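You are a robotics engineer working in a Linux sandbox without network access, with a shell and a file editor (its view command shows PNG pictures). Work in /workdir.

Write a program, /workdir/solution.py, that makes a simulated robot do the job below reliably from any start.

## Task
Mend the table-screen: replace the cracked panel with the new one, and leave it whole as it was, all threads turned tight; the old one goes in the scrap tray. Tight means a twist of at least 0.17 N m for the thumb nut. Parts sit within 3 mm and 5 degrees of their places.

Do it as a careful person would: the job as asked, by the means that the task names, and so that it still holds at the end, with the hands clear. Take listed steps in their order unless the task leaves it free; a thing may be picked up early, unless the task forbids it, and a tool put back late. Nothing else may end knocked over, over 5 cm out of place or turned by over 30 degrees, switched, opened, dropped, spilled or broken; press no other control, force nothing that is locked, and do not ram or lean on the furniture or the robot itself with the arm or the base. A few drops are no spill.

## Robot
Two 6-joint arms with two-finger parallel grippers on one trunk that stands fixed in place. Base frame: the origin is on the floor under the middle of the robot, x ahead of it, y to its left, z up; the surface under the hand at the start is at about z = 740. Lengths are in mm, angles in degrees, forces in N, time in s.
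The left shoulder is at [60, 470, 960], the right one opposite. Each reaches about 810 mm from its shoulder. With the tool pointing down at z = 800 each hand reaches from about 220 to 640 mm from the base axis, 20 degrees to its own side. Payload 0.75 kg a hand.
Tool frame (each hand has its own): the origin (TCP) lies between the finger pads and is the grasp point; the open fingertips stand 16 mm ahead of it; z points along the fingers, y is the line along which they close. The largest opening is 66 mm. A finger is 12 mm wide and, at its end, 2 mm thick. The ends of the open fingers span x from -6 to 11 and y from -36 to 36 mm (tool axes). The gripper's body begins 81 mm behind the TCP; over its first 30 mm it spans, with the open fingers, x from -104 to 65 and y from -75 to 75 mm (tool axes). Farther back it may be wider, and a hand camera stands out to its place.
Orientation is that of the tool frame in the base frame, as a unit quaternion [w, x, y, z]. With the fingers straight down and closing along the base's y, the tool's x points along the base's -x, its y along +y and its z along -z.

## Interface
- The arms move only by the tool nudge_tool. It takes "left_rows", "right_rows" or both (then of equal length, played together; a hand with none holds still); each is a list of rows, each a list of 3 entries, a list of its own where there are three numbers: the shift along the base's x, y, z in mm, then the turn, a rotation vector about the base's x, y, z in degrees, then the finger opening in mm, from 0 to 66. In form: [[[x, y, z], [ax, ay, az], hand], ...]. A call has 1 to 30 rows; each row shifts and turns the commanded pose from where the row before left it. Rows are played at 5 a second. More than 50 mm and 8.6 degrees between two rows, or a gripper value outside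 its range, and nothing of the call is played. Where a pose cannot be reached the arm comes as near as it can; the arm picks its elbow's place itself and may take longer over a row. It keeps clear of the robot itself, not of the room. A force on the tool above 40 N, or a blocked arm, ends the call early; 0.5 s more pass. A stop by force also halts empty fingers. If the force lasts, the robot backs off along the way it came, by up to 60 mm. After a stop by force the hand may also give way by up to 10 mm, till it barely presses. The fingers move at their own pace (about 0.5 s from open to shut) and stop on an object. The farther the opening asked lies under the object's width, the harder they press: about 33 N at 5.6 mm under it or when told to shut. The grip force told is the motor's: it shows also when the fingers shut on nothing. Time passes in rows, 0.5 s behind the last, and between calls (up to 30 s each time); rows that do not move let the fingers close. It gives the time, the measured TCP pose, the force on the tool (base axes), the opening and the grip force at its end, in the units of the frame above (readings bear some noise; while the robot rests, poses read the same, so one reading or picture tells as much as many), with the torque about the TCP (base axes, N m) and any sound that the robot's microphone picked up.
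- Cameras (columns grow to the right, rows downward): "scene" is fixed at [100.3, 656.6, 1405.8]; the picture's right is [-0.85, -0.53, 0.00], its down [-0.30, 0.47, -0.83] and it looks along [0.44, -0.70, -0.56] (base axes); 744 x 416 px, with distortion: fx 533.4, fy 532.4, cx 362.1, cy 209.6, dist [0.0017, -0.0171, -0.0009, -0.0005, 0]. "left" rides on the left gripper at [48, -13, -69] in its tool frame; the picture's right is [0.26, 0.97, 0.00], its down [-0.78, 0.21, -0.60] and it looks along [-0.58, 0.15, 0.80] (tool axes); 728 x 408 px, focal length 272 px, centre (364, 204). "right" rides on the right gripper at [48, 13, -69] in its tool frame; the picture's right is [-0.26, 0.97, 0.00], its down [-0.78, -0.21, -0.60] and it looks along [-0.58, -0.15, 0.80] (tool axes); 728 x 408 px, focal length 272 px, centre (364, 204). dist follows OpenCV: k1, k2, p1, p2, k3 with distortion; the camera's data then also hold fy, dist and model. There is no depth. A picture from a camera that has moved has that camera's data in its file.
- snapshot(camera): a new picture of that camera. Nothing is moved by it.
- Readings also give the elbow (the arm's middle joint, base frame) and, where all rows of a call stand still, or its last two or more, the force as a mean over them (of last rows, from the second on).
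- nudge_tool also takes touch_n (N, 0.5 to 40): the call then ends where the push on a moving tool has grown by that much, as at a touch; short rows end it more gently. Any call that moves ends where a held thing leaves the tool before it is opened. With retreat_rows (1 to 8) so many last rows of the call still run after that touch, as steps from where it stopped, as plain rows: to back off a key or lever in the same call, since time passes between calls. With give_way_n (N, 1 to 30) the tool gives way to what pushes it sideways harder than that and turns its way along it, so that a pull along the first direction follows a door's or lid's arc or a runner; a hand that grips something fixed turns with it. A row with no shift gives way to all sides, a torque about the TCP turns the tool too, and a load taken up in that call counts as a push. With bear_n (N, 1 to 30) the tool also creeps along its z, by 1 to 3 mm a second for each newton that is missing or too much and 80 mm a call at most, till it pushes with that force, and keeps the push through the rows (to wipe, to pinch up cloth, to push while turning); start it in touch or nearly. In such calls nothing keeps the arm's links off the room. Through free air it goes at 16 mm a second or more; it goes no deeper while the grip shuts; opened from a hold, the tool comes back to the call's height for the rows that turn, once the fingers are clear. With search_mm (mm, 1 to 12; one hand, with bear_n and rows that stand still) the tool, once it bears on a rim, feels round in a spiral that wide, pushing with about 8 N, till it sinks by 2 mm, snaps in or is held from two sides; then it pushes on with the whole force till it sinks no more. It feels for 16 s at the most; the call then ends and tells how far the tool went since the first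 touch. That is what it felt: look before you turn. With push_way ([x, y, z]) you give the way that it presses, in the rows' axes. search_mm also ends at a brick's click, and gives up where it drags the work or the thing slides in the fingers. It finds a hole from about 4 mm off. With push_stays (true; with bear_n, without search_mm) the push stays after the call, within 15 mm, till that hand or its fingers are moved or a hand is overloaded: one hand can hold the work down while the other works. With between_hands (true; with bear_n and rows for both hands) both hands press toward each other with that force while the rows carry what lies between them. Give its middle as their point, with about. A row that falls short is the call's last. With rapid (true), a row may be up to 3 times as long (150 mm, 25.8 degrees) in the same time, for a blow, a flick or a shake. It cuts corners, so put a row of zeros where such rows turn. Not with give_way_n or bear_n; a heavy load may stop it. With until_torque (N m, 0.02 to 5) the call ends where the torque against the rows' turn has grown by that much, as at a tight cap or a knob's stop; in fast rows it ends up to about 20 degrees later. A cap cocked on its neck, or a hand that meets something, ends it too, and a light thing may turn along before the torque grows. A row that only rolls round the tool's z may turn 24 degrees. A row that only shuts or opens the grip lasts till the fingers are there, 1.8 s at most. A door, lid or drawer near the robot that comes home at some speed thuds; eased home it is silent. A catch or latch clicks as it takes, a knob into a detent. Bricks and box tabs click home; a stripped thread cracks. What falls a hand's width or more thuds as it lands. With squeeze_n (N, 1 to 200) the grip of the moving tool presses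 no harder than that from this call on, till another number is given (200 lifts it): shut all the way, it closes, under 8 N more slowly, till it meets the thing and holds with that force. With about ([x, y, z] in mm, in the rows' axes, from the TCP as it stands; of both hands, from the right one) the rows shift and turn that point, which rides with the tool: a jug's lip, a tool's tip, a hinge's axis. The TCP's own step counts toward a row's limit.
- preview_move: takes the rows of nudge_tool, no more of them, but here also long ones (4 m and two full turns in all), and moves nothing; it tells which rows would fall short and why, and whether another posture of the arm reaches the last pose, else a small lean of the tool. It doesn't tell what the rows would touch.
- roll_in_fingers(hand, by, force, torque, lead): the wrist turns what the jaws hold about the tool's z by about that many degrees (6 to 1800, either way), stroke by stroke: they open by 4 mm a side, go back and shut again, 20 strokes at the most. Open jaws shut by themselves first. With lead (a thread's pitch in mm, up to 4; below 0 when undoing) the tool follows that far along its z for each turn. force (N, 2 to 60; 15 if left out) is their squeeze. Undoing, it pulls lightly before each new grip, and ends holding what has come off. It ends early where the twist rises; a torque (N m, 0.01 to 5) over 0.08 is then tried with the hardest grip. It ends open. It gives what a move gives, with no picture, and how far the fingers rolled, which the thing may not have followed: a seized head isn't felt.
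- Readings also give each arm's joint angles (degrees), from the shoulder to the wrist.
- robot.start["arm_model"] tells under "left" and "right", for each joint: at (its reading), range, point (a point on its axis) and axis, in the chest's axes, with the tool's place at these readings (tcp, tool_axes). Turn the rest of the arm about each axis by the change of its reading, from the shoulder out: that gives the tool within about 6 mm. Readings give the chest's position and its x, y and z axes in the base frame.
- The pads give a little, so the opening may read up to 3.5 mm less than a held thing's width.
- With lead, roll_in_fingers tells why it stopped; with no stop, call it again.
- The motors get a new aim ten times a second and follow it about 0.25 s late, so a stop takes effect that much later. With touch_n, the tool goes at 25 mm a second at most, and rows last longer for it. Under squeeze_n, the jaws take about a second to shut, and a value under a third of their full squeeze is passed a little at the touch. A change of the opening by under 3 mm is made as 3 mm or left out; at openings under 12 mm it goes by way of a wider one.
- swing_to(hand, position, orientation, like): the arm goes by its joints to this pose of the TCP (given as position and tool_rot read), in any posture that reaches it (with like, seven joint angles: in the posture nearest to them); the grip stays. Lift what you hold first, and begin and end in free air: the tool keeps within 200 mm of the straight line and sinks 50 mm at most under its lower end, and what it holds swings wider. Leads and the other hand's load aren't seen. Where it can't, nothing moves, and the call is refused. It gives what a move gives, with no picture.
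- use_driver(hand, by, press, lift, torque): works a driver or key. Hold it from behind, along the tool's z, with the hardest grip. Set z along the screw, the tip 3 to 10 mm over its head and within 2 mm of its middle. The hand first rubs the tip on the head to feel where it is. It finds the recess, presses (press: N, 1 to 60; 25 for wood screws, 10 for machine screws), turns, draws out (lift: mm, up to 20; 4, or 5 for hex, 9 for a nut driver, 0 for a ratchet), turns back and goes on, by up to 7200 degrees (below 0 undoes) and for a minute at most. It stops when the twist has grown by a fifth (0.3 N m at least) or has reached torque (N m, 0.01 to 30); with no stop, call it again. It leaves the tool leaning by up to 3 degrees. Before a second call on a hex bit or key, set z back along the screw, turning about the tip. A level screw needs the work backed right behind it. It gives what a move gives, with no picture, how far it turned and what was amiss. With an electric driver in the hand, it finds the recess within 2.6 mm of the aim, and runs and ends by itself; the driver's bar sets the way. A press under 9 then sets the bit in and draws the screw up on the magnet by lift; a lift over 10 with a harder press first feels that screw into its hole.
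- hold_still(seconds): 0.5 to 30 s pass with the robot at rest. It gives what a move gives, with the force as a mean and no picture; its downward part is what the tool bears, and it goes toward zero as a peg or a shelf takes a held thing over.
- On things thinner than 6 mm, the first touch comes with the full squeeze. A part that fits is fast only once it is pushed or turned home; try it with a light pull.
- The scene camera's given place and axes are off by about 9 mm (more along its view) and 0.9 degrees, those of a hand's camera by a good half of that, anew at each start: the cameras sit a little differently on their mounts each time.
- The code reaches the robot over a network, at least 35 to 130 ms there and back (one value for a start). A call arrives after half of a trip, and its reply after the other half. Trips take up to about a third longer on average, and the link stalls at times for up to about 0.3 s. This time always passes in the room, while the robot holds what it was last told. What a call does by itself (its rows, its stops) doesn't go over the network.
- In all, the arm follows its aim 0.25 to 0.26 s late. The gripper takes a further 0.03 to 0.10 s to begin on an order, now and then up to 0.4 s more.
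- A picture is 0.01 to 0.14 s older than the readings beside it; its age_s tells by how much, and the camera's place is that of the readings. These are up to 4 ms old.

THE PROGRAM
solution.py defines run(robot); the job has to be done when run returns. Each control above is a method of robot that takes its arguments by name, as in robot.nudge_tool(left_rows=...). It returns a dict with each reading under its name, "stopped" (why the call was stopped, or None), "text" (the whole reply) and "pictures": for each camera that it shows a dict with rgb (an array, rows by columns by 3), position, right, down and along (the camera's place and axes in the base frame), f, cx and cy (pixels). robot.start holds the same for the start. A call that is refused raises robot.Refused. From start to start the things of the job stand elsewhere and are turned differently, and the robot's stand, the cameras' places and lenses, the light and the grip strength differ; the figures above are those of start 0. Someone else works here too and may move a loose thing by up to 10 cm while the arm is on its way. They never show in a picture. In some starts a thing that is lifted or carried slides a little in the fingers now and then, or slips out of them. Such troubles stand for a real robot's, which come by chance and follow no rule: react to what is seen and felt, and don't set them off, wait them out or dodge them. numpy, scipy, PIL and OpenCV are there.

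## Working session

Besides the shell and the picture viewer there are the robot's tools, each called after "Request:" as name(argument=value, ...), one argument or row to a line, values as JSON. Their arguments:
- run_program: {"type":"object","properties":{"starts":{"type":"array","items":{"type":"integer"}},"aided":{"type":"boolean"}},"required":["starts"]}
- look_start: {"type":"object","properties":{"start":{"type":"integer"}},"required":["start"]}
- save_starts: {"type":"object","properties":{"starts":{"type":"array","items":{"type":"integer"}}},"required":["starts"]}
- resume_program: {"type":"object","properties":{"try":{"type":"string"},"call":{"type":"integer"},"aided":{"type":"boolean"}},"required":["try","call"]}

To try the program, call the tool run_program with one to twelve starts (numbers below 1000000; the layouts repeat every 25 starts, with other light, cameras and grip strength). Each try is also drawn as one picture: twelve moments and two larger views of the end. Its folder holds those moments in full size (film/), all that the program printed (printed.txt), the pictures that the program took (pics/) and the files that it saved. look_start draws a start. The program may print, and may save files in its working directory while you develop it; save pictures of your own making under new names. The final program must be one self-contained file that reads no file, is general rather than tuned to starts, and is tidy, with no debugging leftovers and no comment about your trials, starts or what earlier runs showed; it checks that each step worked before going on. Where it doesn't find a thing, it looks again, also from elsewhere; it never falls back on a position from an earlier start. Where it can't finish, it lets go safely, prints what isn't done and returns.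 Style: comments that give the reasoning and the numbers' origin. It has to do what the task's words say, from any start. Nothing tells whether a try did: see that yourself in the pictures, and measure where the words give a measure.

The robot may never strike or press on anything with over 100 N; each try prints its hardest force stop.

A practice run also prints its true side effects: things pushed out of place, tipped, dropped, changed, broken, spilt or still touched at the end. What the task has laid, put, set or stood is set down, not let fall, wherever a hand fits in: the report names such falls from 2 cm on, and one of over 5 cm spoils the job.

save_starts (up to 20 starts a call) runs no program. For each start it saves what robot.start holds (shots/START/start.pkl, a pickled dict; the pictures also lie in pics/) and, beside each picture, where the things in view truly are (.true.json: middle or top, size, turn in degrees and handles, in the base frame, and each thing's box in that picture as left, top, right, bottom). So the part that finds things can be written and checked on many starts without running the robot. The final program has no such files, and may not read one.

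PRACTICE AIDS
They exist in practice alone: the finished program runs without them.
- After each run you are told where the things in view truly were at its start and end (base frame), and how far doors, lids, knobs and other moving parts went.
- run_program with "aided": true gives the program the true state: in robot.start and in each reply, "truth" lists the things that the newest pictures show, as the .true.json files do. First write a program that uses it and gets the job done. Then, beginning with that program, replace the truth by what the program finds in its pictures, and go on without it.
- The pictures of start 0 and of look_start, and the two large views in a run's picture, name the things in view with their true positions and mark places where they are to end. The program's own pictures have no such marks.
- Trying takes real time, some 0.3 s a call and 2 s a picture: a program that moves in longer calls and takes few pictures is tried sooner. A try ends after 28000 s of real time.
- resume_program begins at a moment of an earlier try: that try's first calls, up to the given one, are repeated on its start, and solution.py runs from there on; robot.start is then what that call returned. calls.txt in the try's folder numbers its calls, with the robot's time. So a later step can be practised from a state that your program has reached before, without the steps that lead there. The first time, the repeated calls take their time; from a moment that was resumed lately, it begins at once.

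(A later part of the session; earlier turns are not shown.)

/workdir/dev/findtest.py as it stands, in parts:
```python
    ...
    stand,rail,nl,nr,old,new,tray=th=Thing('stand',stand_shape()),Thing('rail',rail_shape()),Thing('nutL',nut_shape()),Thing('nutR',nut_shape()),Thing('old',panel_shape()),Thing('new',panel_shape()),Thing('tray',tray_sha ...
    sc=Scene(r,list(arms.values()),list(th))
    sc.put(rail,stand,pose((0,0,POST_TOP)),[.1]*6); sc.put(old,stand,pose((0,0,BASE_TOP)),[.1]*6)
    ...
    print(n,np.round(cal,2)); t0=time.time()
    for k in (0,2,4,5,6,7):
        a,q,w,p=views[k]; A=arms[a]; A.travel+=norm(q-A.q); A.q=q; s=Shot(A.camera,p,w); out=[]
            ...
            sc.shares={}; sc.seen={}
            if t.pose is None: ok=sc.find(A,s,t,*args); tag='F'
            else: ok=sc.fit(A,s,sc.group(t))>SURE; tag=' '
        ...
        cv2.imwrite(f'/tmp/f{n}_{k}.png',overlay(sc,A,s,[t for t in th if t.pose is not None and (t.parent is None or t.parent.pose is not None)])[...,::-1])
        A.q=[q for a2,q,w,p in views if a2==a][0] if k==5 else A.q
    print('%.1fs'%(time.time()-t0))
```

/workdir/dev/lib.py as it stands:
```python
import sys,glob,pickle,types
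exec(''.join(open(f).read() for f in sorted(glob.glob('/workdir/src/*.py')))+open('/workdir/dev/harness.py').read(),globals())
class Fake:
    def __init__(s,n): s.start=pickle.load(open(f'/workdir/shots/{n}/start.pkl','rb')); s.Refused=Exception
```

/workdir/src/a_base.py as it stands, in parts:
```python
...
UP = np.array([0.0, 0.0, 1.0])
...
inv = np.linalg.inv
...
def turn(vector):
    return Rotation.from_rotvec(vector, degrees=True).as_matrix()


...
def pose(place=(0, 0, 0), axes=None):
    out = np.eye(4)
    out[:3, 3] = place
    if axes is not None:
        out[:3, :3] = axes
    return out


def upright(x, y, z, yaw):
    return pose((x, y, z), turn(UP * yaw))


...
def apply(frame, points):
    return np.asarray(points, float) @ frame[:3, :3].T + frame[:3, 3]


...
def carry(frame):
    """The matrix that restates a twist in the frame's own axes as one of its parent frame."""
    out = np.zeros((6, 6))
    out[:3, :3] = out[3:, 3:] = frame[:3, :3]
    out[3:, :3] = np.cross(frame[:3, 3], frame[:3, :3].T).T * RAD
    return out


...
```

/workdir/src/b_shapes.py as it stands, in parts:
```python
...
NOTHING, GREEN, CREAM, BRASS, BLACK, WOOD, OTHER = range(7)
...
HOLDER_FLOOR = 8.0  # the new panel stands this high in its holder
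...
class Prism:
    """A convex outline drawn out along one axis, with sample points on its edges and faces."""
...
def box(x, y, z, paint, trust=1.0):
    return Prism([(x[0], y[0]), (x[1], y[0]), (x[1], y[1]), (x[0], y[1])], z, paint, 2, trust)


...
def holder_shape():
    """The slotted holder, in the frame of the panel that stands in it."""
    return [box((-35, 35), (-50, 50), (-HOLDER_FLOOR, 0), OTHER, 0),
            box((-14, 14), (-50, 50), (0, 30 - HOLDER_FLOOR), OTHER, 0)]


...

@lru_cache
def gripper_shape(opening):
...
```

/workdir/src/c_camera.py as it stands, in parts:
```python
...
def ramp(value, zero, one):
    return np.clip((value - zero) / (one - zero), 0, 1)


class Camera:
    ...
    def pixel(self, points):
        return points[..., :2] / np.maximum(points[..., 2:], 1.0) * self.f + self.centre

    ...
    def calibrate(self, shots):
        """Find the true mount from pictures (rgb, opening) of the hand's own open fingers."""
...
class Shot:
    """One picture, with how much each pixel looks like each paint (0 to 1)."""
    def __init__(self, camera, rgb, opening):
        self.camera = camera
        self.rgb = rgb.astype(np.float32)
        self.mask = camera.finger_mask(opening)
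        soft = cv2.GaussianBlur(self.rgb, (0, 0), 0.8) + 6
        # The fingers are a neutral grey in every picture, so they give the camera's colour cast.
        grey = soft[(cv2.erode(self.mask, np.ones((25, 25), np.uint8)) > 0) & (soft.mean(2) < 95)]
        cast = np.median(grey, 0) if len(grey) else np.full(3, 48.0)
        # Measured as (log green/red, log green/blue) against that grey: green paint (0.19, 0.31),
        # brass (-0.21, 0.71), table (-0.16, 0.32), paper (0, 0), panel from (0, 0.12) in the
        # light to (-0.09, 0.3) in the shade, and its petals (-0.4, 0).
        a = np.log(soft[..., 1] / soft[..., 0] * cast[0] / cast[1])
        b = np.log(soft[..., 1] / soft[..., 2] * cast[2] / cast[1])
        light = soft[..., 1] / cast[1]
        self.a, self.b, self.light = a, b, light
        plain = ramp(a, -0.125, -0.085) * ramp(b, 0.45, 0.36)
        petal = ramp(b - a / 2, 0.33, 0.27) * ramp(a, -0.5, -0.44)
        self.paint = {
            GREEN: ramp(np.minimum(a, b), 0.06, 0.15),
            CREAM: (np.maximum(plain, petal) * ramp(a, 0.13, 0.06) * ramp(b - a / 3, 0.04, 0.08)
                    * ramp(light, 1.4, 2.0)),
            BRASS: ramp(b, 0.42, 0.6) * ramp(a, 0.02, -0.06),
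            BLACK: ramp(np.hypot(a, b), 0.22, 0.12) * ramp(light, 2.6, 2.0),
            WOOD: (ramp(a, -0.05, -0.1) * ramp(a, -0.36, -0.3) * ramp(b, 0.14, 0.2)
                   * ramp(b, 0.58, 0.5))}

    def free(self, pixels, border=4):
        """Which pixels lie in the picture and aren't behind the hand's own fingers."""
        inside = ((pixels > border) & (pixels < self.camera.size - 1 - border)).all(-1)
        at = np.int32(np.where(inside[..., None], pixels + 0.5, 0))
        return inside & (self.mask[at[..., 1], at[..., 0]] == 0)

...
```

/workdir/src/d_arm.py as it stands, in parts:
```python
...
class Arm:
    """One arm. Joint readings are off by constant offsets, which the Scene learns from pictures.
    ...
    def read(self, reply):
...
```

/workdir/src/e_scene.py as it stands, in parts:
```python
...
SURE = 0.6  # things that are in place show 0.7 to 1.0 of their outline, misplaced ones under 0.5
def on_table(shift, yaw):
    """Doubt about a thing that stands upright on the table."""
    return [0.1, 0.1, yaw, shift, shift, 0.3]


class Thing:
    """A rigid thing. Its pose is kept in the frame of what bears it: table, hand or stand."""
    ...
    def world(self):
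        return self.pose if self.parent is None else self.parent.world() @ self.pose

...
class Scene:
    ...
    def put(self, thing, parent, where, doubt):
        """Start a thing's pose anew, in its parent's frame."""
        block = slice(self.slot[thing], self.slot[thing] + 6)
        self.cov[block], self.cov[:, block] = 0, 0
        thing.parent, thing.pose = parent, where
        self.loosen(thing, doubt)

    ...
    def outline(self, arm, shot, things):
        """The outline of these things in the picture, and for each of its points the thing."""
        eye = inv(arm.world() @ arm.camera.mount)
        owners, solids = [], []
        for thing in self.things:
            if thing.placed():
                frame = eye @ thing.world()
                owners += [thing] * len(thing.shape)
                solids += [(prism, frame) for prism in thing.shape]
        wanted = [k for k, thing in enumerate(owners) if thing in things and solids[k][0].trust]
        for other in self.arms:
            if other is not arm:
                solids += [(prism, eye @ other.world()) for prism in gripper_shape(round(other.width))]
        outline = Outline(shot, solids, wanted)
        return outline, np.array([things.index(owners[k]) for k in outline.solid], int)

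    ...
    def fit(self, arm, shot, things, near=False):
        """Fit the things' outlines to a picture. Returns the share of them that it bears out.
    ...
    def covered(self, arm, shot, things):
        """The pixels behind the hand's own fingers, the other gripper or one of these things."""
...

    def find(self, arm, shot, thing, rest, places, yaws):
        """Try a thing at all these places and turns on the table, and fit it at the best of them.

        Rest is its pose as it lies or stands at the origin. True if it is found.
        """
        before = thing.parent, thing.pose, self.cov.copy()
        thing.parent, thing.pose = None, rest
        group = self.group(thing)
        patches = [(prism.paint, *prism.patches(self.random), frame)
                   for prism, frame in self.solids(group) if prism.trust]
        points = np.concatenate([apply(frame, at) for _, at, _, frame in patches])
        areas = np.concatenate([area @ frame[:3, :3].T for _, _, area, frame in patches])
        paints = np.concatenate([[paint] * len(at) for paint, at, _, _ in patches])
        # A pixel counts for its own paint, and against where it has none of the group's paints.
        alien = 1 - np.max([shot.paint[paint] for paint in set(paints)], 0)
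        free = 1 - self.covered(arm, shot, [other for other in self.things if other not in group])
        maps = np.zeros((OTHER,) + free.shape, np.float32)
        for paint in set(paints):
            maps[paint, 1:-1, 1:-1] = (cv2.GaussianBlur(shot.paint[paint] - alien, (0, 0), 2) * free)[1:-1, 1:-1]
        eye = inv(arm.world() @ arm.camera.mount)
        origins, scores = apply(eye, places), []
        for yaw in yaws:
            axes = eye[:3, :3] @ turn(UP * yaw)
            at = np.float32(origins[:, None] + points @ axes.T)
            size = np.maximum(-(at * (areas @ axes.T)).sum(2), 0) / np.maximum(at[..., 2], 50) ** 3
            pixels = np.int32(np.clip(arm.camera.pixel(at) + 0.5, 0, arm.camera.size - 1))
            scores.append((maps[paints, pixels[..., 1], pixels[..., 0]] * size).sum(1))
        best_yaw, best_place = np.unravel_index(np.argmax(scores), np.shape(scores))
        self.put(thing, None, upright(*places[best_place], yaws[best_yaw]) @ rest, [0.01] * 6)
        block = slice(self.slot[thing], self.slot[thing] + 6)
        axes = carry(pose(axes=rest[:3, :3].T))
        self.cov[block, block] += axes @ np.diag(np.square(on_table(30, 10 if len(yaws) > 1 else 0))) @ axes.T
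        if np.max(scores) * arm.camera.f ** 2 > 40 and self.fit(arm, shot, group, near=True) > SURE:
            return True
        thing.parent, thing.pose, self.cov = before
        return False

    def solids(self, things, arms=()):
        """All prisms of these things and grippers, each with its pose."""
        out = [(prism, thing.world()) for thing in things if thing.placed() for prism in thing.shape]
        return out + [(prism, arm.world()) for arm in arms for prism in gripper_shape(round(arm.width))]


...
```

View /workdir/dev/g.png

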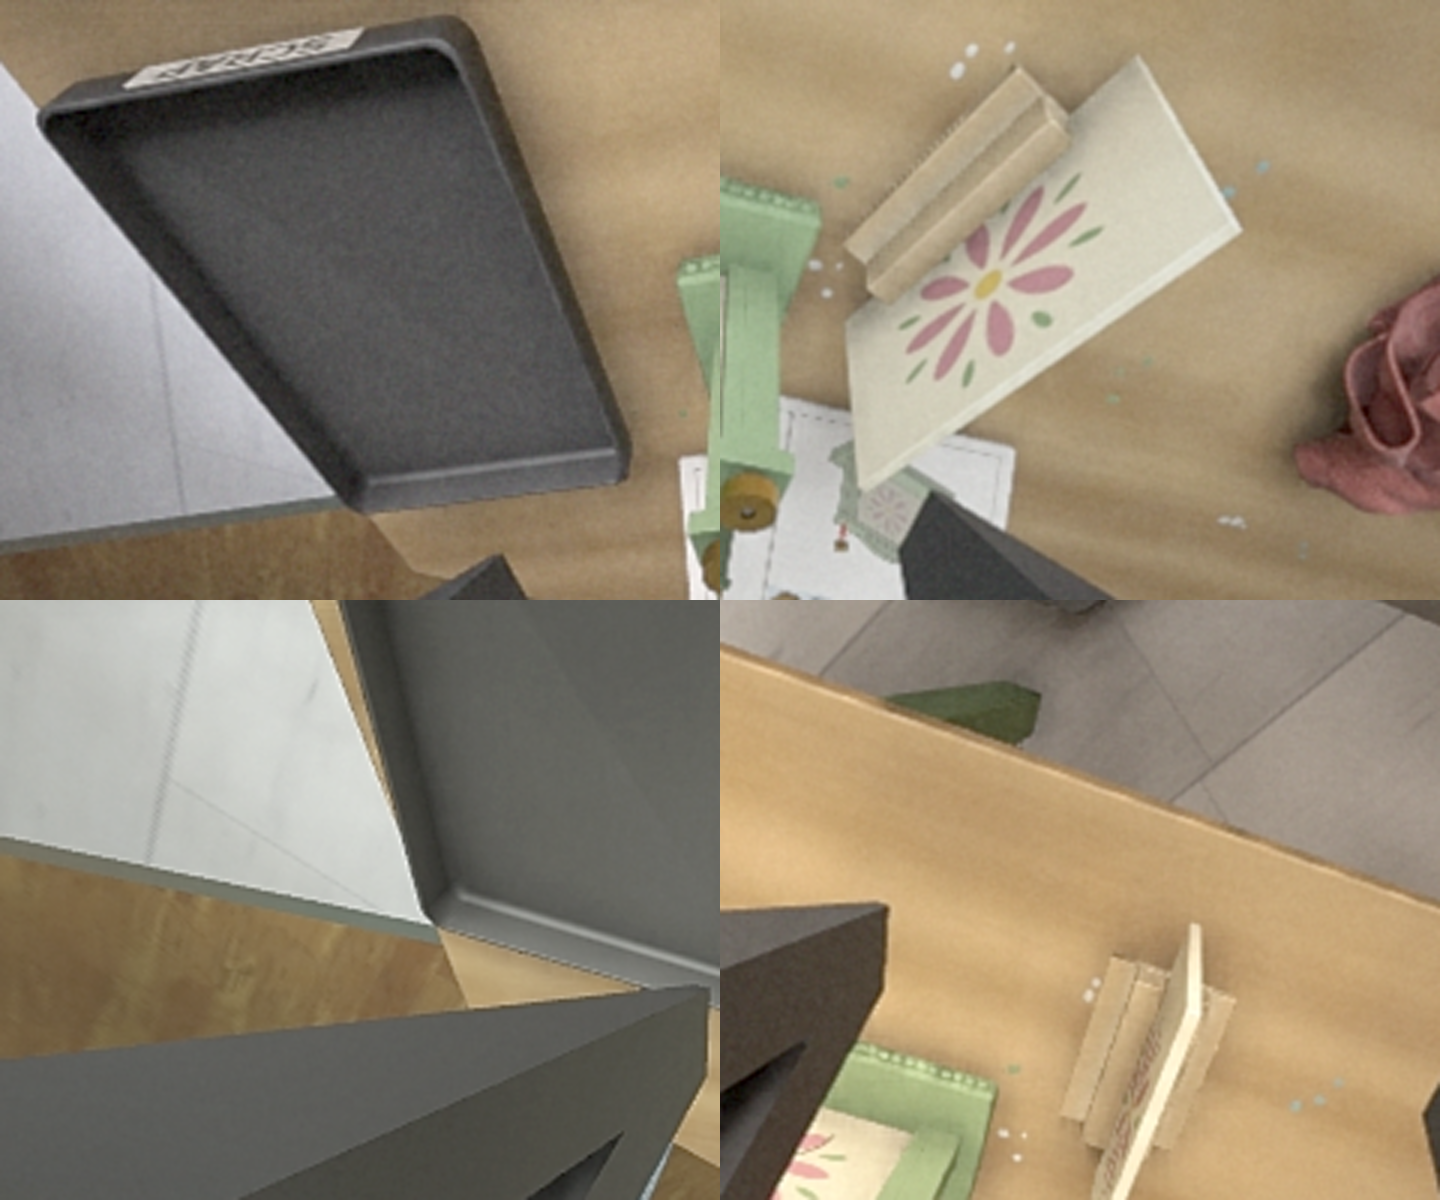

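```bash
cd /workdir; python3 - <<'E'
p='src/b_shapes.py'; s=open(p).read()
s=s.replace("box((-14, 14), (-50, 50), (0, 30 - HOLDER_FLOOR)","box((-20, 20), (-50, 50), (0, 30 - HOLDER_FLOOR)")
s=s.replace('''@lru_cache''','''def leaflet_shape():
    """The room that is left to the leaflet, which leans back behind the screen (screen's frame)."""
    return [Prism([(0, 52), (280, 200), (280, 260), (0, 260)], (-150, 300), OTHER, 1, 0)]


@lru_cache''')
open(p,'w').write(s)
p='src/c_camera.py'; s=open(p).read()
s=s.replace("BLACK: ramp(np.hypot(a, b), 0.22, 0.12) * ramp(light, 2.6, 2.0),","BLACK: np.maximum(ramp(np.hypot(a, b), 0.22, 0.12) * ramp(light, 2.6, 2.0), ramp(light, 1.8, 1.4)),")
open(p,'w').write(s)
p='src/e_scene.py'; s=open(p).read()
s=s.replace('''        origins, scores = apply(eye, places), []
''','''        places = places[shot.free(arm.camera.pixel(apply(eye, places)), -30) | True]
        origins, scores, shown = apply(eye, places), [], []
''').replace('''        places = places[shot.free(arm.camera.pixel(apply(eye, places)), -30) | True]
''','''        free[[0, -1]], free[:, [0, -1]] = 0, 0
''')
s=s.replace('''            scores.append((maps[paints, pixels[..., 1], pixels[..., 0]] * size).sum(1))
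''','''            scores.append((maps[paints, pixels[..., 1], pixels[..., 0]] * size).sum(1))
            shown.append((free[pixels[..., 1], pixels[..., 0]] * size).sum(1) / size.sum(1))
''')
s=s.replace('''        if np.max(scores) * arm.camera.f ** 2 > 40 and self.fit(arm, shot, group, near=True) > SURE:
''','''        # A thing that is half hidden could be fitted in too many ways.
        if (np.max(scores) * arm.camera.f ** 2 > 40 and shown[best_yaw][best_place] > 0.65
                and self.fit(arm, shot, group, near=True) > SURE):
''')
s=s.replace('''        maps = np.zeros((OTHER,) + free.shape, np.float32)
        for paint in set(paints):
            maps[paint, 1:-1, 1:-1] = (cv2.GaussianBlur(shot.paint[paint] - alien, (0, 0), 2) * free)[1:-1, 1:-1]
        eye = inv(arm.world() @ arm.camera.mount)
        free[[0, -1]], free[:, [0, -1]] = 0, 0
''','''        free[[0, -1]], free[:, [0, -1]] = 0, 0
        maps = np.zeros((OTHER,) + free.shape, np.float32)
        for paint in set(paints):
            maps[paint] = cv2.GaussianBlur(shot.paint[paint] - alien, (0, 0), 2) * free
        eye = inv(arm.world() @ arm.camera.mount)
''')
s=s.replace('''        before = thing.parent, thing.pose, self.cov.copy()
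''','''        eye = inv(arm.world() @ arm.camera.mount)
        places = places[np.abs(arm.camera.pixel(apply(eye, places)) / arm.camera.size - 0.5).max(1) < 0.5]
        if not len(places):
            return False
        before = thing.parent, thing.pose, self.cov.copy()
''').replace('''* free
        eye = inv(arm.world() @ arm.camera.mount)
''','''* free
''')
open(p,'w').write(s)
p='dev/findtest.py'; s=open(p).read()
s=s.replace("sc=Scene(r,list(arms.values()),list(th))","holder=Thing('holder',holder_shape()); sc=Scene(r,list(arms.values()),list(th)+[holder]); sc.put(holder,new,np.eye(4),[.01]*6)")
s=s.replace("for k in (0,2,4,5,6,7):","for k in (5,7,4,6,0,2):").replace("if k==5 else A.q","if 1 else A.q")
open(p,'w').write(s)
E
export OMP_NUM_THREADS=1; python3 dev/findtest.py 0 1 2 3 4 6 > /tmp/a.txt 2>&1 & python3 dev/findtest.py 7 8 11 14 17 21 > /tmp/b.txt 2>&1; wait; cat /tmp/a.txt /tmp/b.txt
```

```text
0 [0.91 0.75]
   5 l standF (2 8 1)        0.84/ 46   newF (-0 7 1)       0.84/ 65  trayF False          -1.00/  0
   7 r stand  (-5 -6 -2)     0.93/ 46   new  (-0 -4 -2)     0.79/ 53  trayF (-14 -10 -2)   0.83/ 34
   4 l stand  (-11 -5 -1)    0.99/ 33   new  (-6 -4 -1)     0.99/ 46  tray  False          0.45/  8
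   6 r stand  (-4 -2 -0)     0.98/ 35   new  (-4 -1 0)      0.97/ 24  tray  (-5 -4 -0)     0.80/ 25
   0 l stand  (-4 -3 -0)     0.97/ 20   new  (-2 -2 -0)     0.89/ 33  tray  (-6 -5 -0)     1.00/  8
   2 r stand  (-1 -3 -0)     0.96/ 25   new  (-1 -2 0)      1.00/  5  tray  (-1 -4 0)      0.75/ 26
16.0s
1 [0.96 0.86]
   5 l standF (-4 -10 -3)    0.99/ 41   newF False          -1.00/  0  trayF (36 -3 1)      0.79/ 18
   7 r stand  (-0 -1 -0)     0.97/ 36   newF (0 -7 3)       0.61/ 56  tray  False          0.47/ 26
   4 l stand  (-1 4 1)       0.99/ 34   new  (-2 -4 1)      0.63/ 39  tray  False          0.32/ 19
   6 r stand  (-2 -0 0)      0.98/ 40   new  (-1 -0 2)      1.00/ 16  tray  False          0.49/ 32
   0 l stand  (1 0 0)        0.77/ 20   new  (2 -0 2)       0.65/ 29  tray  False          0.52/ 12
   2 r stand  (2 1 1)        0.92/ 12   new  False          0.00/  0  tray  False          0.44/ 21
21.7s
2 [0.94 0.92]
   5 l standF (2 4 0)        0.98/ 45   newF False          -1.00/  0  trayF (38 -3 -0)     0.80/ 18
   7 r stand  (1 0 1)        0.98/ 52   newF False          -1.00/  0  tray  False          0.43/ 26
   4 l stand  (-3 3 1)       0.96/ 31   newF False          0.30/ 36  tray  False          0.21/ 18
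   6 r stand  (-6 -0 1)      0.98/ 45   newF False          -1.00/  0  tray  False          0.50/ 33
   0 l stand  (-5 1 -0)      0.95/ 25   newF False          -1.00/  0  tray  (-3 -2 0)      1.00/ 10
   2 r stand  (-2 1 0)       0.96/ 17   newF False          -1.00/  0  tray  (1 -0 0)       0.71/ 25
28.6s
3 [0.96 0.86]
   5 l standF (5 15 2)       0.92/ 53   newF False          -1.00/  0  trayF False          -1.00/  0
   7 r stand  (0 7 1)        0.95/ 47   newF False          -1.00/  0  trayF (1 -3 1)       0.86/ 34
   4 l stand  (-6 -2 -0)     0.89/ 45   newF (-6 -0 0)      1.00/ 21  tray  False          0.27/  1
   6 r stand  (-0 1 0)       0.98/ 31   new  (-3 1 1)       0.81/ 26  tray  (1 -3 1)       0.81/ 26
   0 l stand  (-2 0 -0)      0.70/  4   new  (-4 1 0)       0.90/ 49  tray  False          0.00/  0
   2 r stand  (3 1 1)        0.98/ 34   new  (-0 -0 1)      0.90/ 12  tray  (7 -1 1)       0.84/ 31
20.3s
4 [0.94 0.86]
   5 l standF (-2 -11 -0)    0.99/ 44   newF False          -1.00/  0  trayF (-0 -13 -0)    1.00/ 14
   7 r stand  (3 -5 1)       0.98/ 46   newF False          -1.00/  0  tray  (5 -8 0)       0.84/ 31
   4 l stand  (1 -4 1)       0.98/ 17   newF (-2 -8 3)      0.66/ 50  tray  (1 -9 -0)      0.95/ 17
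   6 r stand  (-1 -8 0)      0.98/ 46   new  (-1 -10 2)     0.89/ 14  tray  (-0 -9 -0)     0.99/ 29
   0 l stand  (1 -8 -0)      0.81/ 19   new  False          0.51/ 30  tray  False          0.50/ 18
   2 r stand  (-0 -8 -0)     0.96/  5   new  False          0.00/  0  tray  (-2 -9 -1)     0.78/ 25
20.5s
6 [0.95 0.89]
   5 l standF (-5 -6 -3)     0.88/ 53   newF (5 -4 -2)      0.82/ 50  trayF False          -1.00/  0
   7 r stand  (-2 -1 -2)     0.83/ 45   new  (2 -1 -2)      1.00/ 34  trayF False          0.59/ 28
   4 l stand  (-1 2 -0)      0.62/ 22   new  (0 3 -0)       0.97/ 33  trayF False          -1.00/  0
   6 r stand  (-2 1 -1)      0.98/ 27   new  (-0 2 -0)      1.00/ 21  trayF False          0.54/ 26
   0 l stand  (-1 1 -0)      0.96/ 15   new  (-1 3 -0)      0.60/ 22  trayF False          -1.00/  0
   2 r stand  (-2 1 -0)      0.65/ 12   new  (-1 2 -0)      1.00/  8  trayF (-2 0 -1)      0.69/ 32
20.6s
7 [0.95 0.83]
   5 l standF (10 7 0)       0.97/ 49   newF (10 9 0)       0.96/ 63  trayF False          -1.00/  0
   7 r stand  (7 0 -0)       0.99/ 43   new  (6 1 -1)       0.98/ 44  trayF (-1 -5 -1)     0.87/ 28
   4 l stand  (1 -1 -0)      0.94/ 32   new  False          0.46/ 45  tray  (-2 -3 -1)     0.84/ 13
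   6 r stand  (3 1 0)        0.99/ 34   new  (3 3 0)        0.94/ 12  tray  (4 -1 -0)      0.99/ 23
   0 l stand  (5 1 -0)       0.86/ 31   new  (7 2 -1)       0.97/ 35  tray  (3 -1 -1)      1.00/ 14
   2 r stand  (8 1 0)        0.88/ 16   new  False          0.00/  0  tray  (8 -1 -0)      0.73/ 26
17.3s
8 [0.95 0.81]
   5 l standF (-3 20 4)      0.97/ 45   newF (-14 16 3)     0.93/ 63  trayF (18 19 4)      0.94/ 20
   7 r stand  (-8 7 2)       0.99/ 46   new  (-13 6 1)      0.98/ 49  tray  (-3 3 1)       0.81/ 27
   4 l stand  (-9 3 0)       1.00/ 32   new  (-9 3 -0)      1.00/ 42  tray  False          0.27/ 17
   6 r stand  (-8 3 0)       1.00/ 36   new  (-8 3 -0)      0.88/ 12  tray  (-5 1 -0)      0.91/ 33
   0 l stand  (-5 2 -0)      0.82/ 14   new  (-5 3 -1)      0.84/ 33  tray  False          0.47/ 11
   2 r stand  (-3 2 0)       0.95/ 19   new  False          0.00/  0  tray  (-2 0 -1)      0.78/ 22
15.7s
11 [0.92 0.86]
   5 l standF (-5 11 3)      0.99/ 44   newF (-13 2 4)      0.69/ 55  trayF (16 9 3)       0.99/ 19
   7 r stand  (-1 5 1)       0.92/ 45   new  (-5 -2 2)      0.82/ 41  tray  (3 1 -0)       0.81/ 30
   4 l stand  (3 3 1)        0.99/ 29   new  (2 4 3)        0.78/ 66  tray  False          0.44/ 18
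   6 r stand  (4 2 0)        0.97/ 42   new  False          0.00/  1  tray  (4 -0 -1)      0.92/ 25
   0 l stand  (3 2 0)        0.98/ 19   new  (1 1 1)        0.77/ 34  tray  False          0.38/ 16
   2 r stand  (3 2 0)        0.97/  8   new  False          0.00/  0  tray  False          0.53/ 24
16.4s
14 [0.92 0.79]
   5 l standF (4 29 6)       0.93/ 46   newF (-14 22 7)     0.90/ 66  trayF (72 30 7)      0.83/ 17
   7 r stand  (-3 6 3)       1.00/ 52   new  False          0.54/ 46  tray  (18 -1 2)      0.75/ 33
   4 l stand  (2 -3 0)       1.00/ 31   new  (1 -3 0)       0.96/ 44  tray  False          0.39/ 17
   6 r stand  (0 -6 -0)      1.00/ 45   new  (0 -5 0)       0.71/  4  tray  (10 -8 0)      0.77/ 26
   0 l stand  (1 -6 -1)      0.90/ 19   new  (3 -5 -1)      0.96/ 35  tray  (7 -7 -0)      0.63/ 13
   2 r stand  (3 -6 -0)      0.92/ 15   new  False          0.00/  0  tray  (10 -6 -0)     0.67/ 25
15.6s
17 [0.94 0.81]
   5 l standF (-5 6 2)       0.98/ 45   newF (-7 6 1)       0.88/ 39  trayF (9 1 2)        0.84/ 23
   7 r stand  (-2 -2 1)      0.98/ 31   new  (-4 -3 -0)     0.97/ 44  tray  (-4 -8 -0)     0.82/ 26
   4 l stand  (-5 -3 0)      0.98/ 33   new  (-4 -4 -0)     0.95/ 52  tray  (-3 -8 -0)     0.81/ 22
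   6 r stand  (-2 -6 -0)     0.99/ 38   new  False          0.47/  5  tray  (-3 -9 -0)     0.98/ 32
   0 l stand  (-4 -6 -0)     0.78/ 20   new  (-3 -5 -1)     0.84/ 32  tray  False          0.27/ 16
   2 r stand  False          0.00/  0   new  False          0.00/  0  tray  (-5 -8 -0)     0.77/ 21
14.9s
21 [0.92 0.89]
   5 l standF (-5 4 1)       0.91/ 36   newF (-9 6 0)       0.92/ 40  trayF (11 -2 0)      0.76/ 22
   7 r stand  (-4 1 1)       1.00/ 46   new  (-15 0 1)      0.70/ 42  tray  False          0.53/ 25
   4 l stand  (-8 2 1)       0.99/ 33   new  (-11 2 0)      0.95/ 55  tray  False          0.56/ 18
   6 r stand  (-9 1 0)       0.99/ 45   new  (-10 1 -0)     1.00/ 20  tray  False          0.49/ 30
   0 l stand  (-8 -0 0)      0.57/ 10   new  (-8 0 -1)      0.87/ 45  tray  (6 -2 0)       0.67/ 10
   2 r stand  (-6 1 0)       0.82/  5   new  False          0.00/  0  tray  False          0.41/ 19
14.7s
```

```bash
cd /workdir; cat > /tmp/t.py <<'E'
exec(open('/workdir/dev/lib.py').read())
rows=[]
for n,k in ((2,4),(2,5),(4,0),(6,6),(1,7)):
    r=Fake(n); r.start,views=pickle.load(open(f'runs/017_start{n}/views.pkl','rb')); a,q,w,p,t=views[k]; A=Arm(r,a); p=cv2.imdecode(p,1); A.camera.calibrate([(p,w)])
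    s=Shot(A.camera,p,w); m=np.uint8(255*np.dstack([s.paint[CREAM],s.paint[WOOD]*.5,s.paint[BLACK]]))
    rows.append(np.concatenate([cv2.imread(f'/tmp/f{n}_{k}.png')[:240],m[:240,:,::-1]],1))
cv2.imwrite('dev/g.png',np.concatenate(rows))
E
python3 /tmp/t.py
```

```text
(no output)
```

View /workdir/dev/g.png

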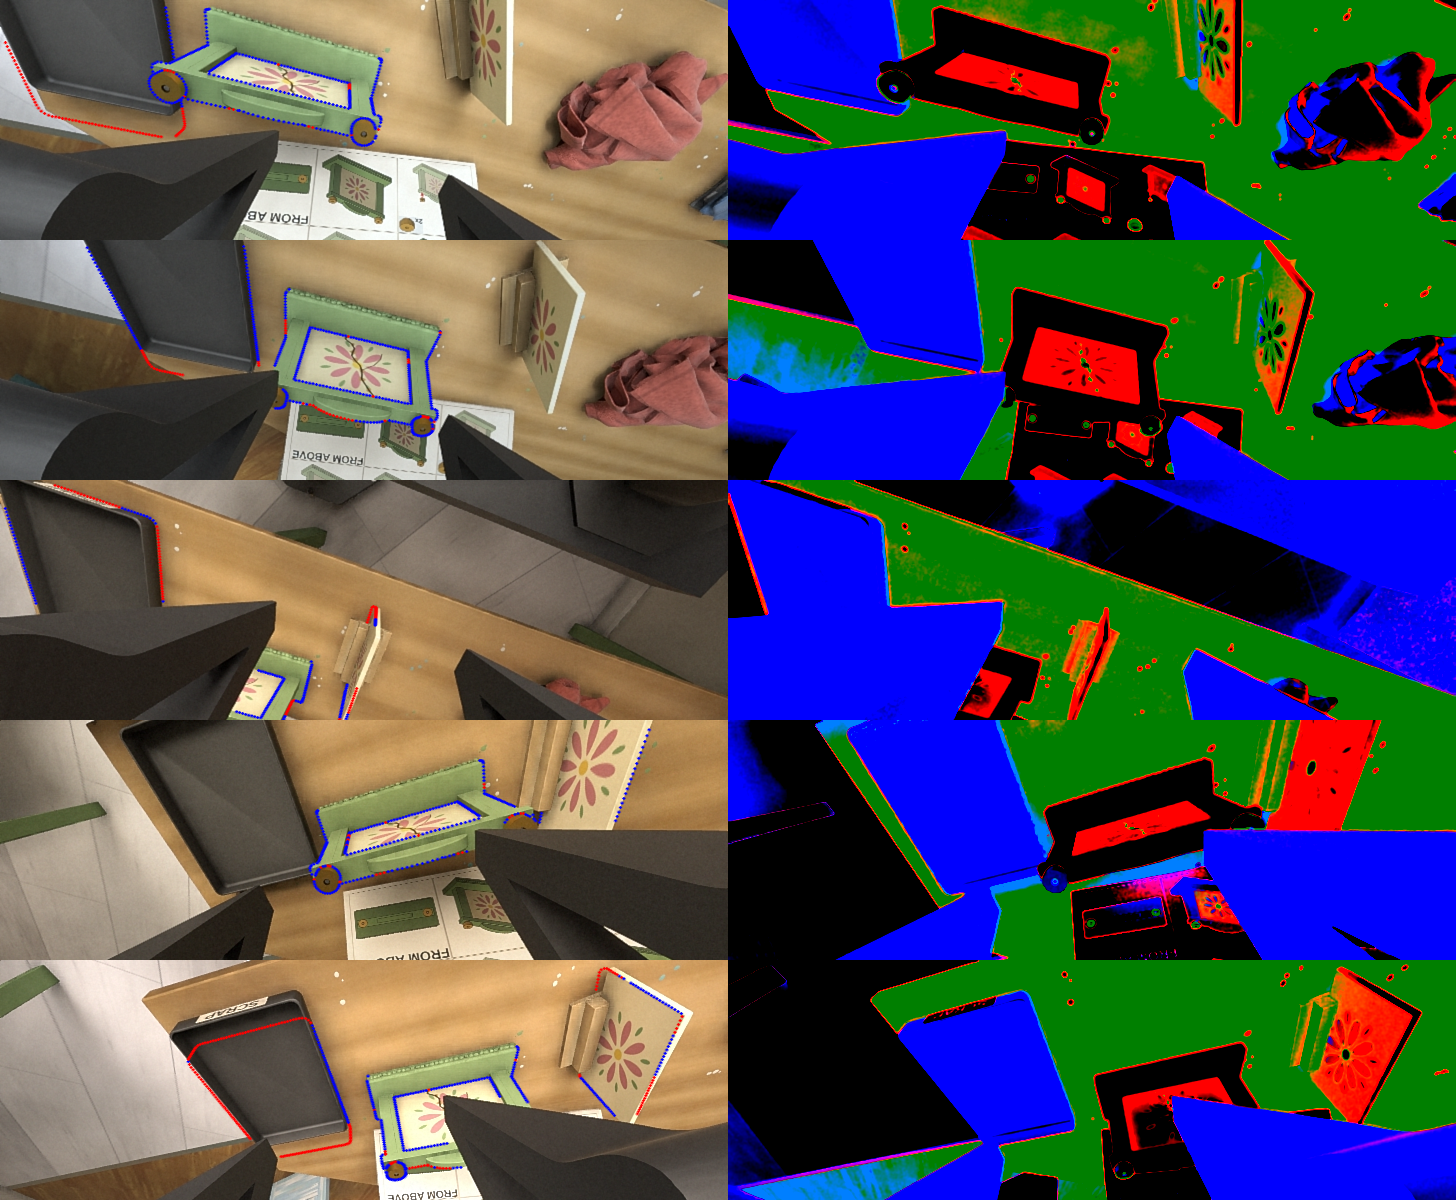

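```bash
cd /workdir; python3 - <<'E'
p='src/c_camera.py'; s=open(p).read()
a=s.index("        self.a, self.b, self.light"); b=s.index("    def free(self")
s=s[:a]+'''        plain = ramp(a, -0.125, -0.085) * ramp(b, 0.45, 0.36)
        petal = ramp(b - a / 2, 0.33, 0.27) * ramp(a, -0.5, -0.44)
        cream = (np.maximum(plain, petal) * ramp(a, 0.13, 0.06) * ramp(b - a / 3, 0.04, 0.08)
                 * ramp(light, 1.4, 2.0))
        # The panel's top edge is often overexposed to white. So is paper, but that is wide.
        white = np.float32(ramp(soft.min(2), 185, 215))
        white -= 0.45 * cv2.morphologyEx(white, cv2.MORPH_OPEN, np.ones((21, 21), np.uint8))
        self.paint = {
            GREEN: ramp(np.minimum(a, b), 0.06, 0.15),
            CREAM: np.maximum(cream, white),
            BRASS: ramp(b, 0.42, 0.6) * ramp(a, 0.02, -0.06),
            BLACK: ramp(np.hypot(a, b) - 0.1 * ramp(light, 2.0, 1.5), 0.22, 0.12) * ramp(light, 2.6, 2.0),
            WOOD: (ramp(a, -0.05, -0.1) * ramp(a, -0.36, -0.3) * ramp(b, 0.14, 0.2)
                   * ramp(b, 0.58, 0.5))}

'''+s[b:]
open(p,'w').write(s)

p='src/e_scene.py'; s=open(p).read()
a=s.index("    def find(self"); b=s.index("    def solids(self")
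s=s[:a]+'''    def guess(self, arm, shot, thing, rest, places, yaws):
        """Try a thing at all these places and turns on the table: where do its paints agree best?

        Rest is its pose as it lies or stands at the origin. Gives the pose, the area that
        agrees (pixels) and the share of the thing that would be in view there.
        """
        eye = inv(arm.world() @ arm.camera.mount)
        places = places[np.abs(arm.camera.pixel(apply(eye, places)) / arm.camera.size - 0.5).max(1) < 0.6]
        if not len(places):
            return None, 0.0, 0.0
        before = thing.parent, thing.pose
        thing.parent, thing.pose = None, rest
        group = self.group(thing)
        patches = [(prism.paint, *prism.patches(self.random), frame)
                   for prism, frame in self.solids(group) if prism.trust]
        thing.parent, thing.pose = before
        points = np.concatenate([apply(frame, at) for _, at, _, frame in patches])
        areas = np.concatenate([area @ frame[:3, :3].T for _, _, area, frame in patches])
        paints = np.concatenate([[paint] * len(at) for paint, at, _, _ in patches])
        # A pixel counts for its own paint, and against where it has none of the group's paints.
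        alien = 1 - np.max([shot.paint[paint] for paint in set(paints)], 0)
        free = 1 - self.covered(arm, shot, [other for other in self.things if other not in group])
        free[[0, -1]], free[:, [0, -1]] = 0, 0
        maps = np.zeros((OTHER,) + free.shape, np.float32)
        for paint in set(paints):
            maps[paint] = cv2.GaussianBlur(shot.paint[paint] - alien, (0, 0), 2) * free
        origins, best = apply(eye, places), (None, 0.0, 0.0)
        for yaw in yaws:
            axes = eye[:3, :3] @ turn(UP * yaw)
            at = np.float32(origins[:, None] + points @ axes.T)
            size = np.maximum(-(at * (areas @ axes.T)).sum(2), 0) / np.maximum(at[..., 2], 50) ** 3
            column, row = np.int32(np.clip(arm.camera.pixel(at) + 0.5, 0, arm.camera.size - 1)).T
            scores = (maps[paints[:, None], row, column] * size.T).sum(0) * arm.camera.f ** 2
            k = scores.argmax()
            if scores[k] > best[1]:
                best = (upright(*places[k], yaw) @ rest, scores[k],
                        free[row[:, k], column[:, k]] @ size[k] / size[k].sum())
        return best

    def confirm(self, arm, shot, thing, where):
        """Fit a thing that was guessed to rest there on the table. True if it does."""
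        before = thing.parent, thing.pose, self.cov.copy()
        self.put(thing, None, where, [0.01] * 6)
        block = slice(self.slot[thing], self.slot[thing] + 6)
        axes = carry(pose(axes=where[:3, :3].T))
        self.cov[block, block] += axes @ np.diag(np.square(on_table(30, 10))) @ axes.T
        if self.fit(arm, shot, self.group(thing), near=True) > SURE:
            return True
        thing.parent, thing.pose, self.cov = before
        return False

'''+s[b:]
open(p,'w').write(s)
p='dev/findtest.py'; s=open(p).read()
s=s.replace("ok=sc.find(A,s,t,*args); tag='F'","g,ar,shown=sc.guess(A,s,t,*args); ok=g is not None and shown>.8 and sc.confirm(A,s,t,g); tag='F%5.0f %.2f'%(ar,shown)").replace("tag=' '","tag=' '*11")
open(p,'w').write(s)
E
export OMP_NUM_THREADS=1; python3 dev/findtest.py 0 1 2 3 4 6 > /tmp/a.txt 2>&1 & python3 dev/findtest.py 7 8 11 14 17 21 > /tmp/b.txt 2>&1; wait; cat /tmp/a.txt /tmp/b.txt | sed 's/stand.* new/ new/'
```

```text
0 [0.91 0.75]
   5 l  newF 6914 1.00 (-0 7 1)       0.85/ 65  trayF12564 0.32 False          -1.00/  0
   7 r  new            (-0 -4 -2)     0.70/ 53  trayF18237 1.00 (-15 -10 -2)   0.82/ 34
   4 l  new            (-6 -4 -1)     0.99/ 46  tray            (-16 -8 -1)    0.84/  8
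   6 r  new            (-3 -1 0)      0.97/ 24  tray            (-5 -4 -0)     0.97/ 25
   0 l  new            (-2 -2 -0)     0.90/ 33  tray            False          0.21/  8
   2 r  new            (-1 -3 0)      1.00/  5  tray            (-1 -5 -0)     0.76/ 26
17.0s
1 [0.96 0.86]
   5 l  newF 1914 0.63 False          -1.00/  0  trayF14853 0.81 (39 -1 1)      0.75/ 18
   7 r  newF 7360 0.97 (1 -2 -0)      0.99/ 58  tray            False          0.47/ 26
   4 l  new            (-3 2 1)       0.96/ 40  tray            False          0.42/ 20
   6 r  new            (-4 2 1)       1.00/ 16  tray            False          0.48/ 32
   0 l  new            (-0 1 0)       0.77/ 29  tray            False          0.50/ 12
   2 r  new            False          0.00/  0  tray            False          0.43/ 21
20.9s
2 [0.94 0.92]
   5 l  newF  875 0.35 False          -1.00/  0  trayF16401 0.80 (43 3 1)       0.79/ 18
   7 r  newF 3879 0.66 False          -1.00/  0  tray            (11 3 2)       0.83/ 29
   4 l  newF 1818 0.55 False          -1.00/  0  tray            (6 1 1)        0.79/ 16
   6 r  newF 3032 0.46 False          -1.00/  0  tray            (-3 -4 0)      1.00/ 30
   0 l  newF 2946 1.00 False          0.32/ 45  tray            (-7 -2 -0)     0.85/  9
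   2 r  newF  763 1.00 False          0.12/ 64  tray            (-0 -1 0)      0.73/ 25
29.5s
3 [0.96 0.86]
   5 l  newF 4761 0.79 False          -1.00/  0  trayF 7919 0.17 False          -1.00/  0
   7 r  newF 2672 0.68 False          -1.00/  0  trayF19521 0.95 (-8 -18 -2)    0.69/ 35
   4 l  newF 2490 1.00 False          0.14/ 51  tray            False          0.16/  1
   6 r  newF 2723 0.75 False          -1.00/  0  tray            (3 -5 2)       1.00/ 26
   0 l  newF 4025 0.52 False          -1.00/  0  tray            False          0.00/  0
   2 r  newF 1654 0.08 False          -1.00/  0  tray            (7 -4 1)       0.80/ 31
29.4s
4 [0.94 0.86]
   5 l  newF 2040 0.48 False          -1.00/  0  trayF15618 0.72 False          -1.00/  0
   7 r  newF 7790 0.84 (3 -8 -1)      0.94/ 45  trayF15186 1.00 (1 -10 -1)     0.83/ 31
   4 l  new            (2 -6 -0)      0.96/ 51  tray            (1 -9 -1)      0.92/ 17
   6 r  new            (3 -7 -1)      0.89/ 15  tray            (0 -9 -1)      1.00/ 30
   0 l  new            (2 -7 -1)      0.88/ 30  tray            False          0.48/ 18
   2 r  new            False          0.00/  0  tray            (-2 -8 -1)     0.79/ 25
19.1s
6 [0.95 0.89]
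   5 l  newF 3415 1.00 False          0.19/ 47  trayF 7543 0.17 False          -1.00/  0
   7 r  newF 4308 0.70 False          -1.00/  0  trayF15255 0.92 False          0.50/ 28
   4 l  newF 1995 0.75 False          -1.00/  0  trayF    0 0.00 False          -1.00/  0
   6 r  newF 6570 0.62 False          -1.00/  0  trayF20148 0.77 False          -1.00/  0
   0 l  newF 2394 0.84 False          0.48/ 35  trayF    0 0.00 False          -1.00/  0
   2 r  newF 1443 0.05 False          -1.00/  0  trayF16021 1.00 (-2 1 -1)      0.76/ 32
31.6s
7 [0.95 0.83]
   5 l  newF 7899 0.99 (10 9 0)       0.96/ 63  trayF12625 0.32 False          -1.00/  0
   7 r  new            (7 1 -1)       0.98/ 44  trayF19540 0.87 (-1 -5 -1)     0.87/ 28
   4 l  new            (3 -0 -1)      0.96/ 45  tray            (-1 -4 -1)     0.84/ 13
   6 r  new            (4 2 0)        0.94/ 12  tray            (4 -2 -0)      0.99/ 23
   0 l  new            (6 2 -1)       0.96/ 35  tray            (3 -1 -1)      1.00/ 14
   2 r  new            False          0.00/  0  tray            (8 -1 -0)      0.74/ 25
17.1s
8 [0.95 0.81]
   5 l  newF 7069 1.00 (-14 16 3)     0.92/ 63  trayF17589 0.69 False          -1.00/  0
   7 r  new            (-12 6 0)      0.78/ 49  trayF13361 0.97 (-5 3 0)       0.81/ 27
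   4 l  new            (-8 3 -0)      1.00/ 42  tray            (-9 -1 -1)     0.75/ 17
   6 r  new            (-6 3 -0)      0.88/ 12  tray            (-5 0 -1)      0.99/ 33
   0 l  new            (-4 3 -1)      0.84/ 33  tray            False          0.27/ 11
   2 r  new            False          0.00/  0  tray            (-2 0 -1)      0.78/ 22
16.2s
11 [0.92 0.86]
   5 l  newF 6771 0.95 (-13 8 4)      0.80/ 55  trayF15712 0.55 False          -1.00/  0
   7 r  new            (-5 4 1)       0.65/ 38  trayF16203 0.98 (1 2 0)        0.82/ 30
   4 l  new            (2 1 0)        0.92/ 66  tray            (1 -3 -1)      1.00/ 18
   6 r  new            False          0.00/  1  tray            (3 -2 -1)      1.00/ 25
   0 l  new            (-0 1 1)       0.63/ 34  tray            False          0.43/ 16
   2 r  new            False          0.00/  0  tray            False          0.52/ 24
16.8s
14 [0.92 0.79]
   5 l  newF 8076 1.00 (-16 23 7)     0.86/ 66  trayF14784 0.73 False          -1.00/  0
   7 r  new            False          0.59/ 46  trayF16376 1.00 (13 1 2)       0.75/ 33
   4 l  new            (1 -5 -0)      0.96/ 44  tray            False          0.34/ 17
   6 r  new            (1 -4 -0)      0.83/  5  tray            (8 -7 -0)      0.69/ 26
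   0 l  new            (3 -4 -1)      0.86/ 35  tray            False          0.17/ 13
   2 r  new            False          0.00/  0  tray            (10 -6 -0)     0.68/ 25
17.7s
17 [0.94 0.81]
   5 l  newF 1290 0.96 (-10 5 2)      0.84/ 39  trayF16087 0.91 (9 1 2)        0.87/ 23
   7 r  new            (-6 -3 0)      0.86/ 44  tray            (-2 -7 0)      0.82/ 26
   4 l  new            (-5 -4 -0)     0.95/ 52  tray            (-3 -8 -0)     0.72/ 22
   6 r  new            False          0.47/  5  tray            (-3 -9 -0)     0.98/ 32
   0 l  new            (-3 -5 -1)     0.84/ 32  tray            False          0.27/ 16
   2 r  new            False          0.00/  0  tray            (-5 -8 -0)     0.77/ 21
16.6s
21 [0.92 0.89]
   5 l  newF 5131 0.78 False          -1.00/  0  trayF12547 0.74 False          -1.00/  0
   7 r  newF12304 0.79 False          -1.00/  0  trayF 9672 1.00 (-1 1 1)       0.85/ 26
   4 l  newF 5371 1.00 (-9 2 0)       0.96/ 55  tray            (-3 -2 0)      0.72/ 16
   6 r  new            (-7 -0 -0)     1.00/ 19  tray            (-5 -3 -0)     0.81/ 30
   0 l  new            (-7 0 -0)      0.87/ 45  tray            False          0.00/ 10
   2 r  new            False          0.00/  0  tray            (-4 -1 -0)     0.75/ 20
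21.5s
```

```bash
cd /workdir; ls runs/017_start0/film | head -20; python3 -c "
from PIL import Image; im=Image.open('runs/017_start0/film.png'); print(im.size)"
```

```text
00_0s.png
01_0s.png
02_5s.png
03_5s.png
04_10s.png
05_10s.png
06_15s.png
07_15s.png
08_21s.png
09_21s.png
10_25s.png
11_25s.png
(1280, 1000)
```

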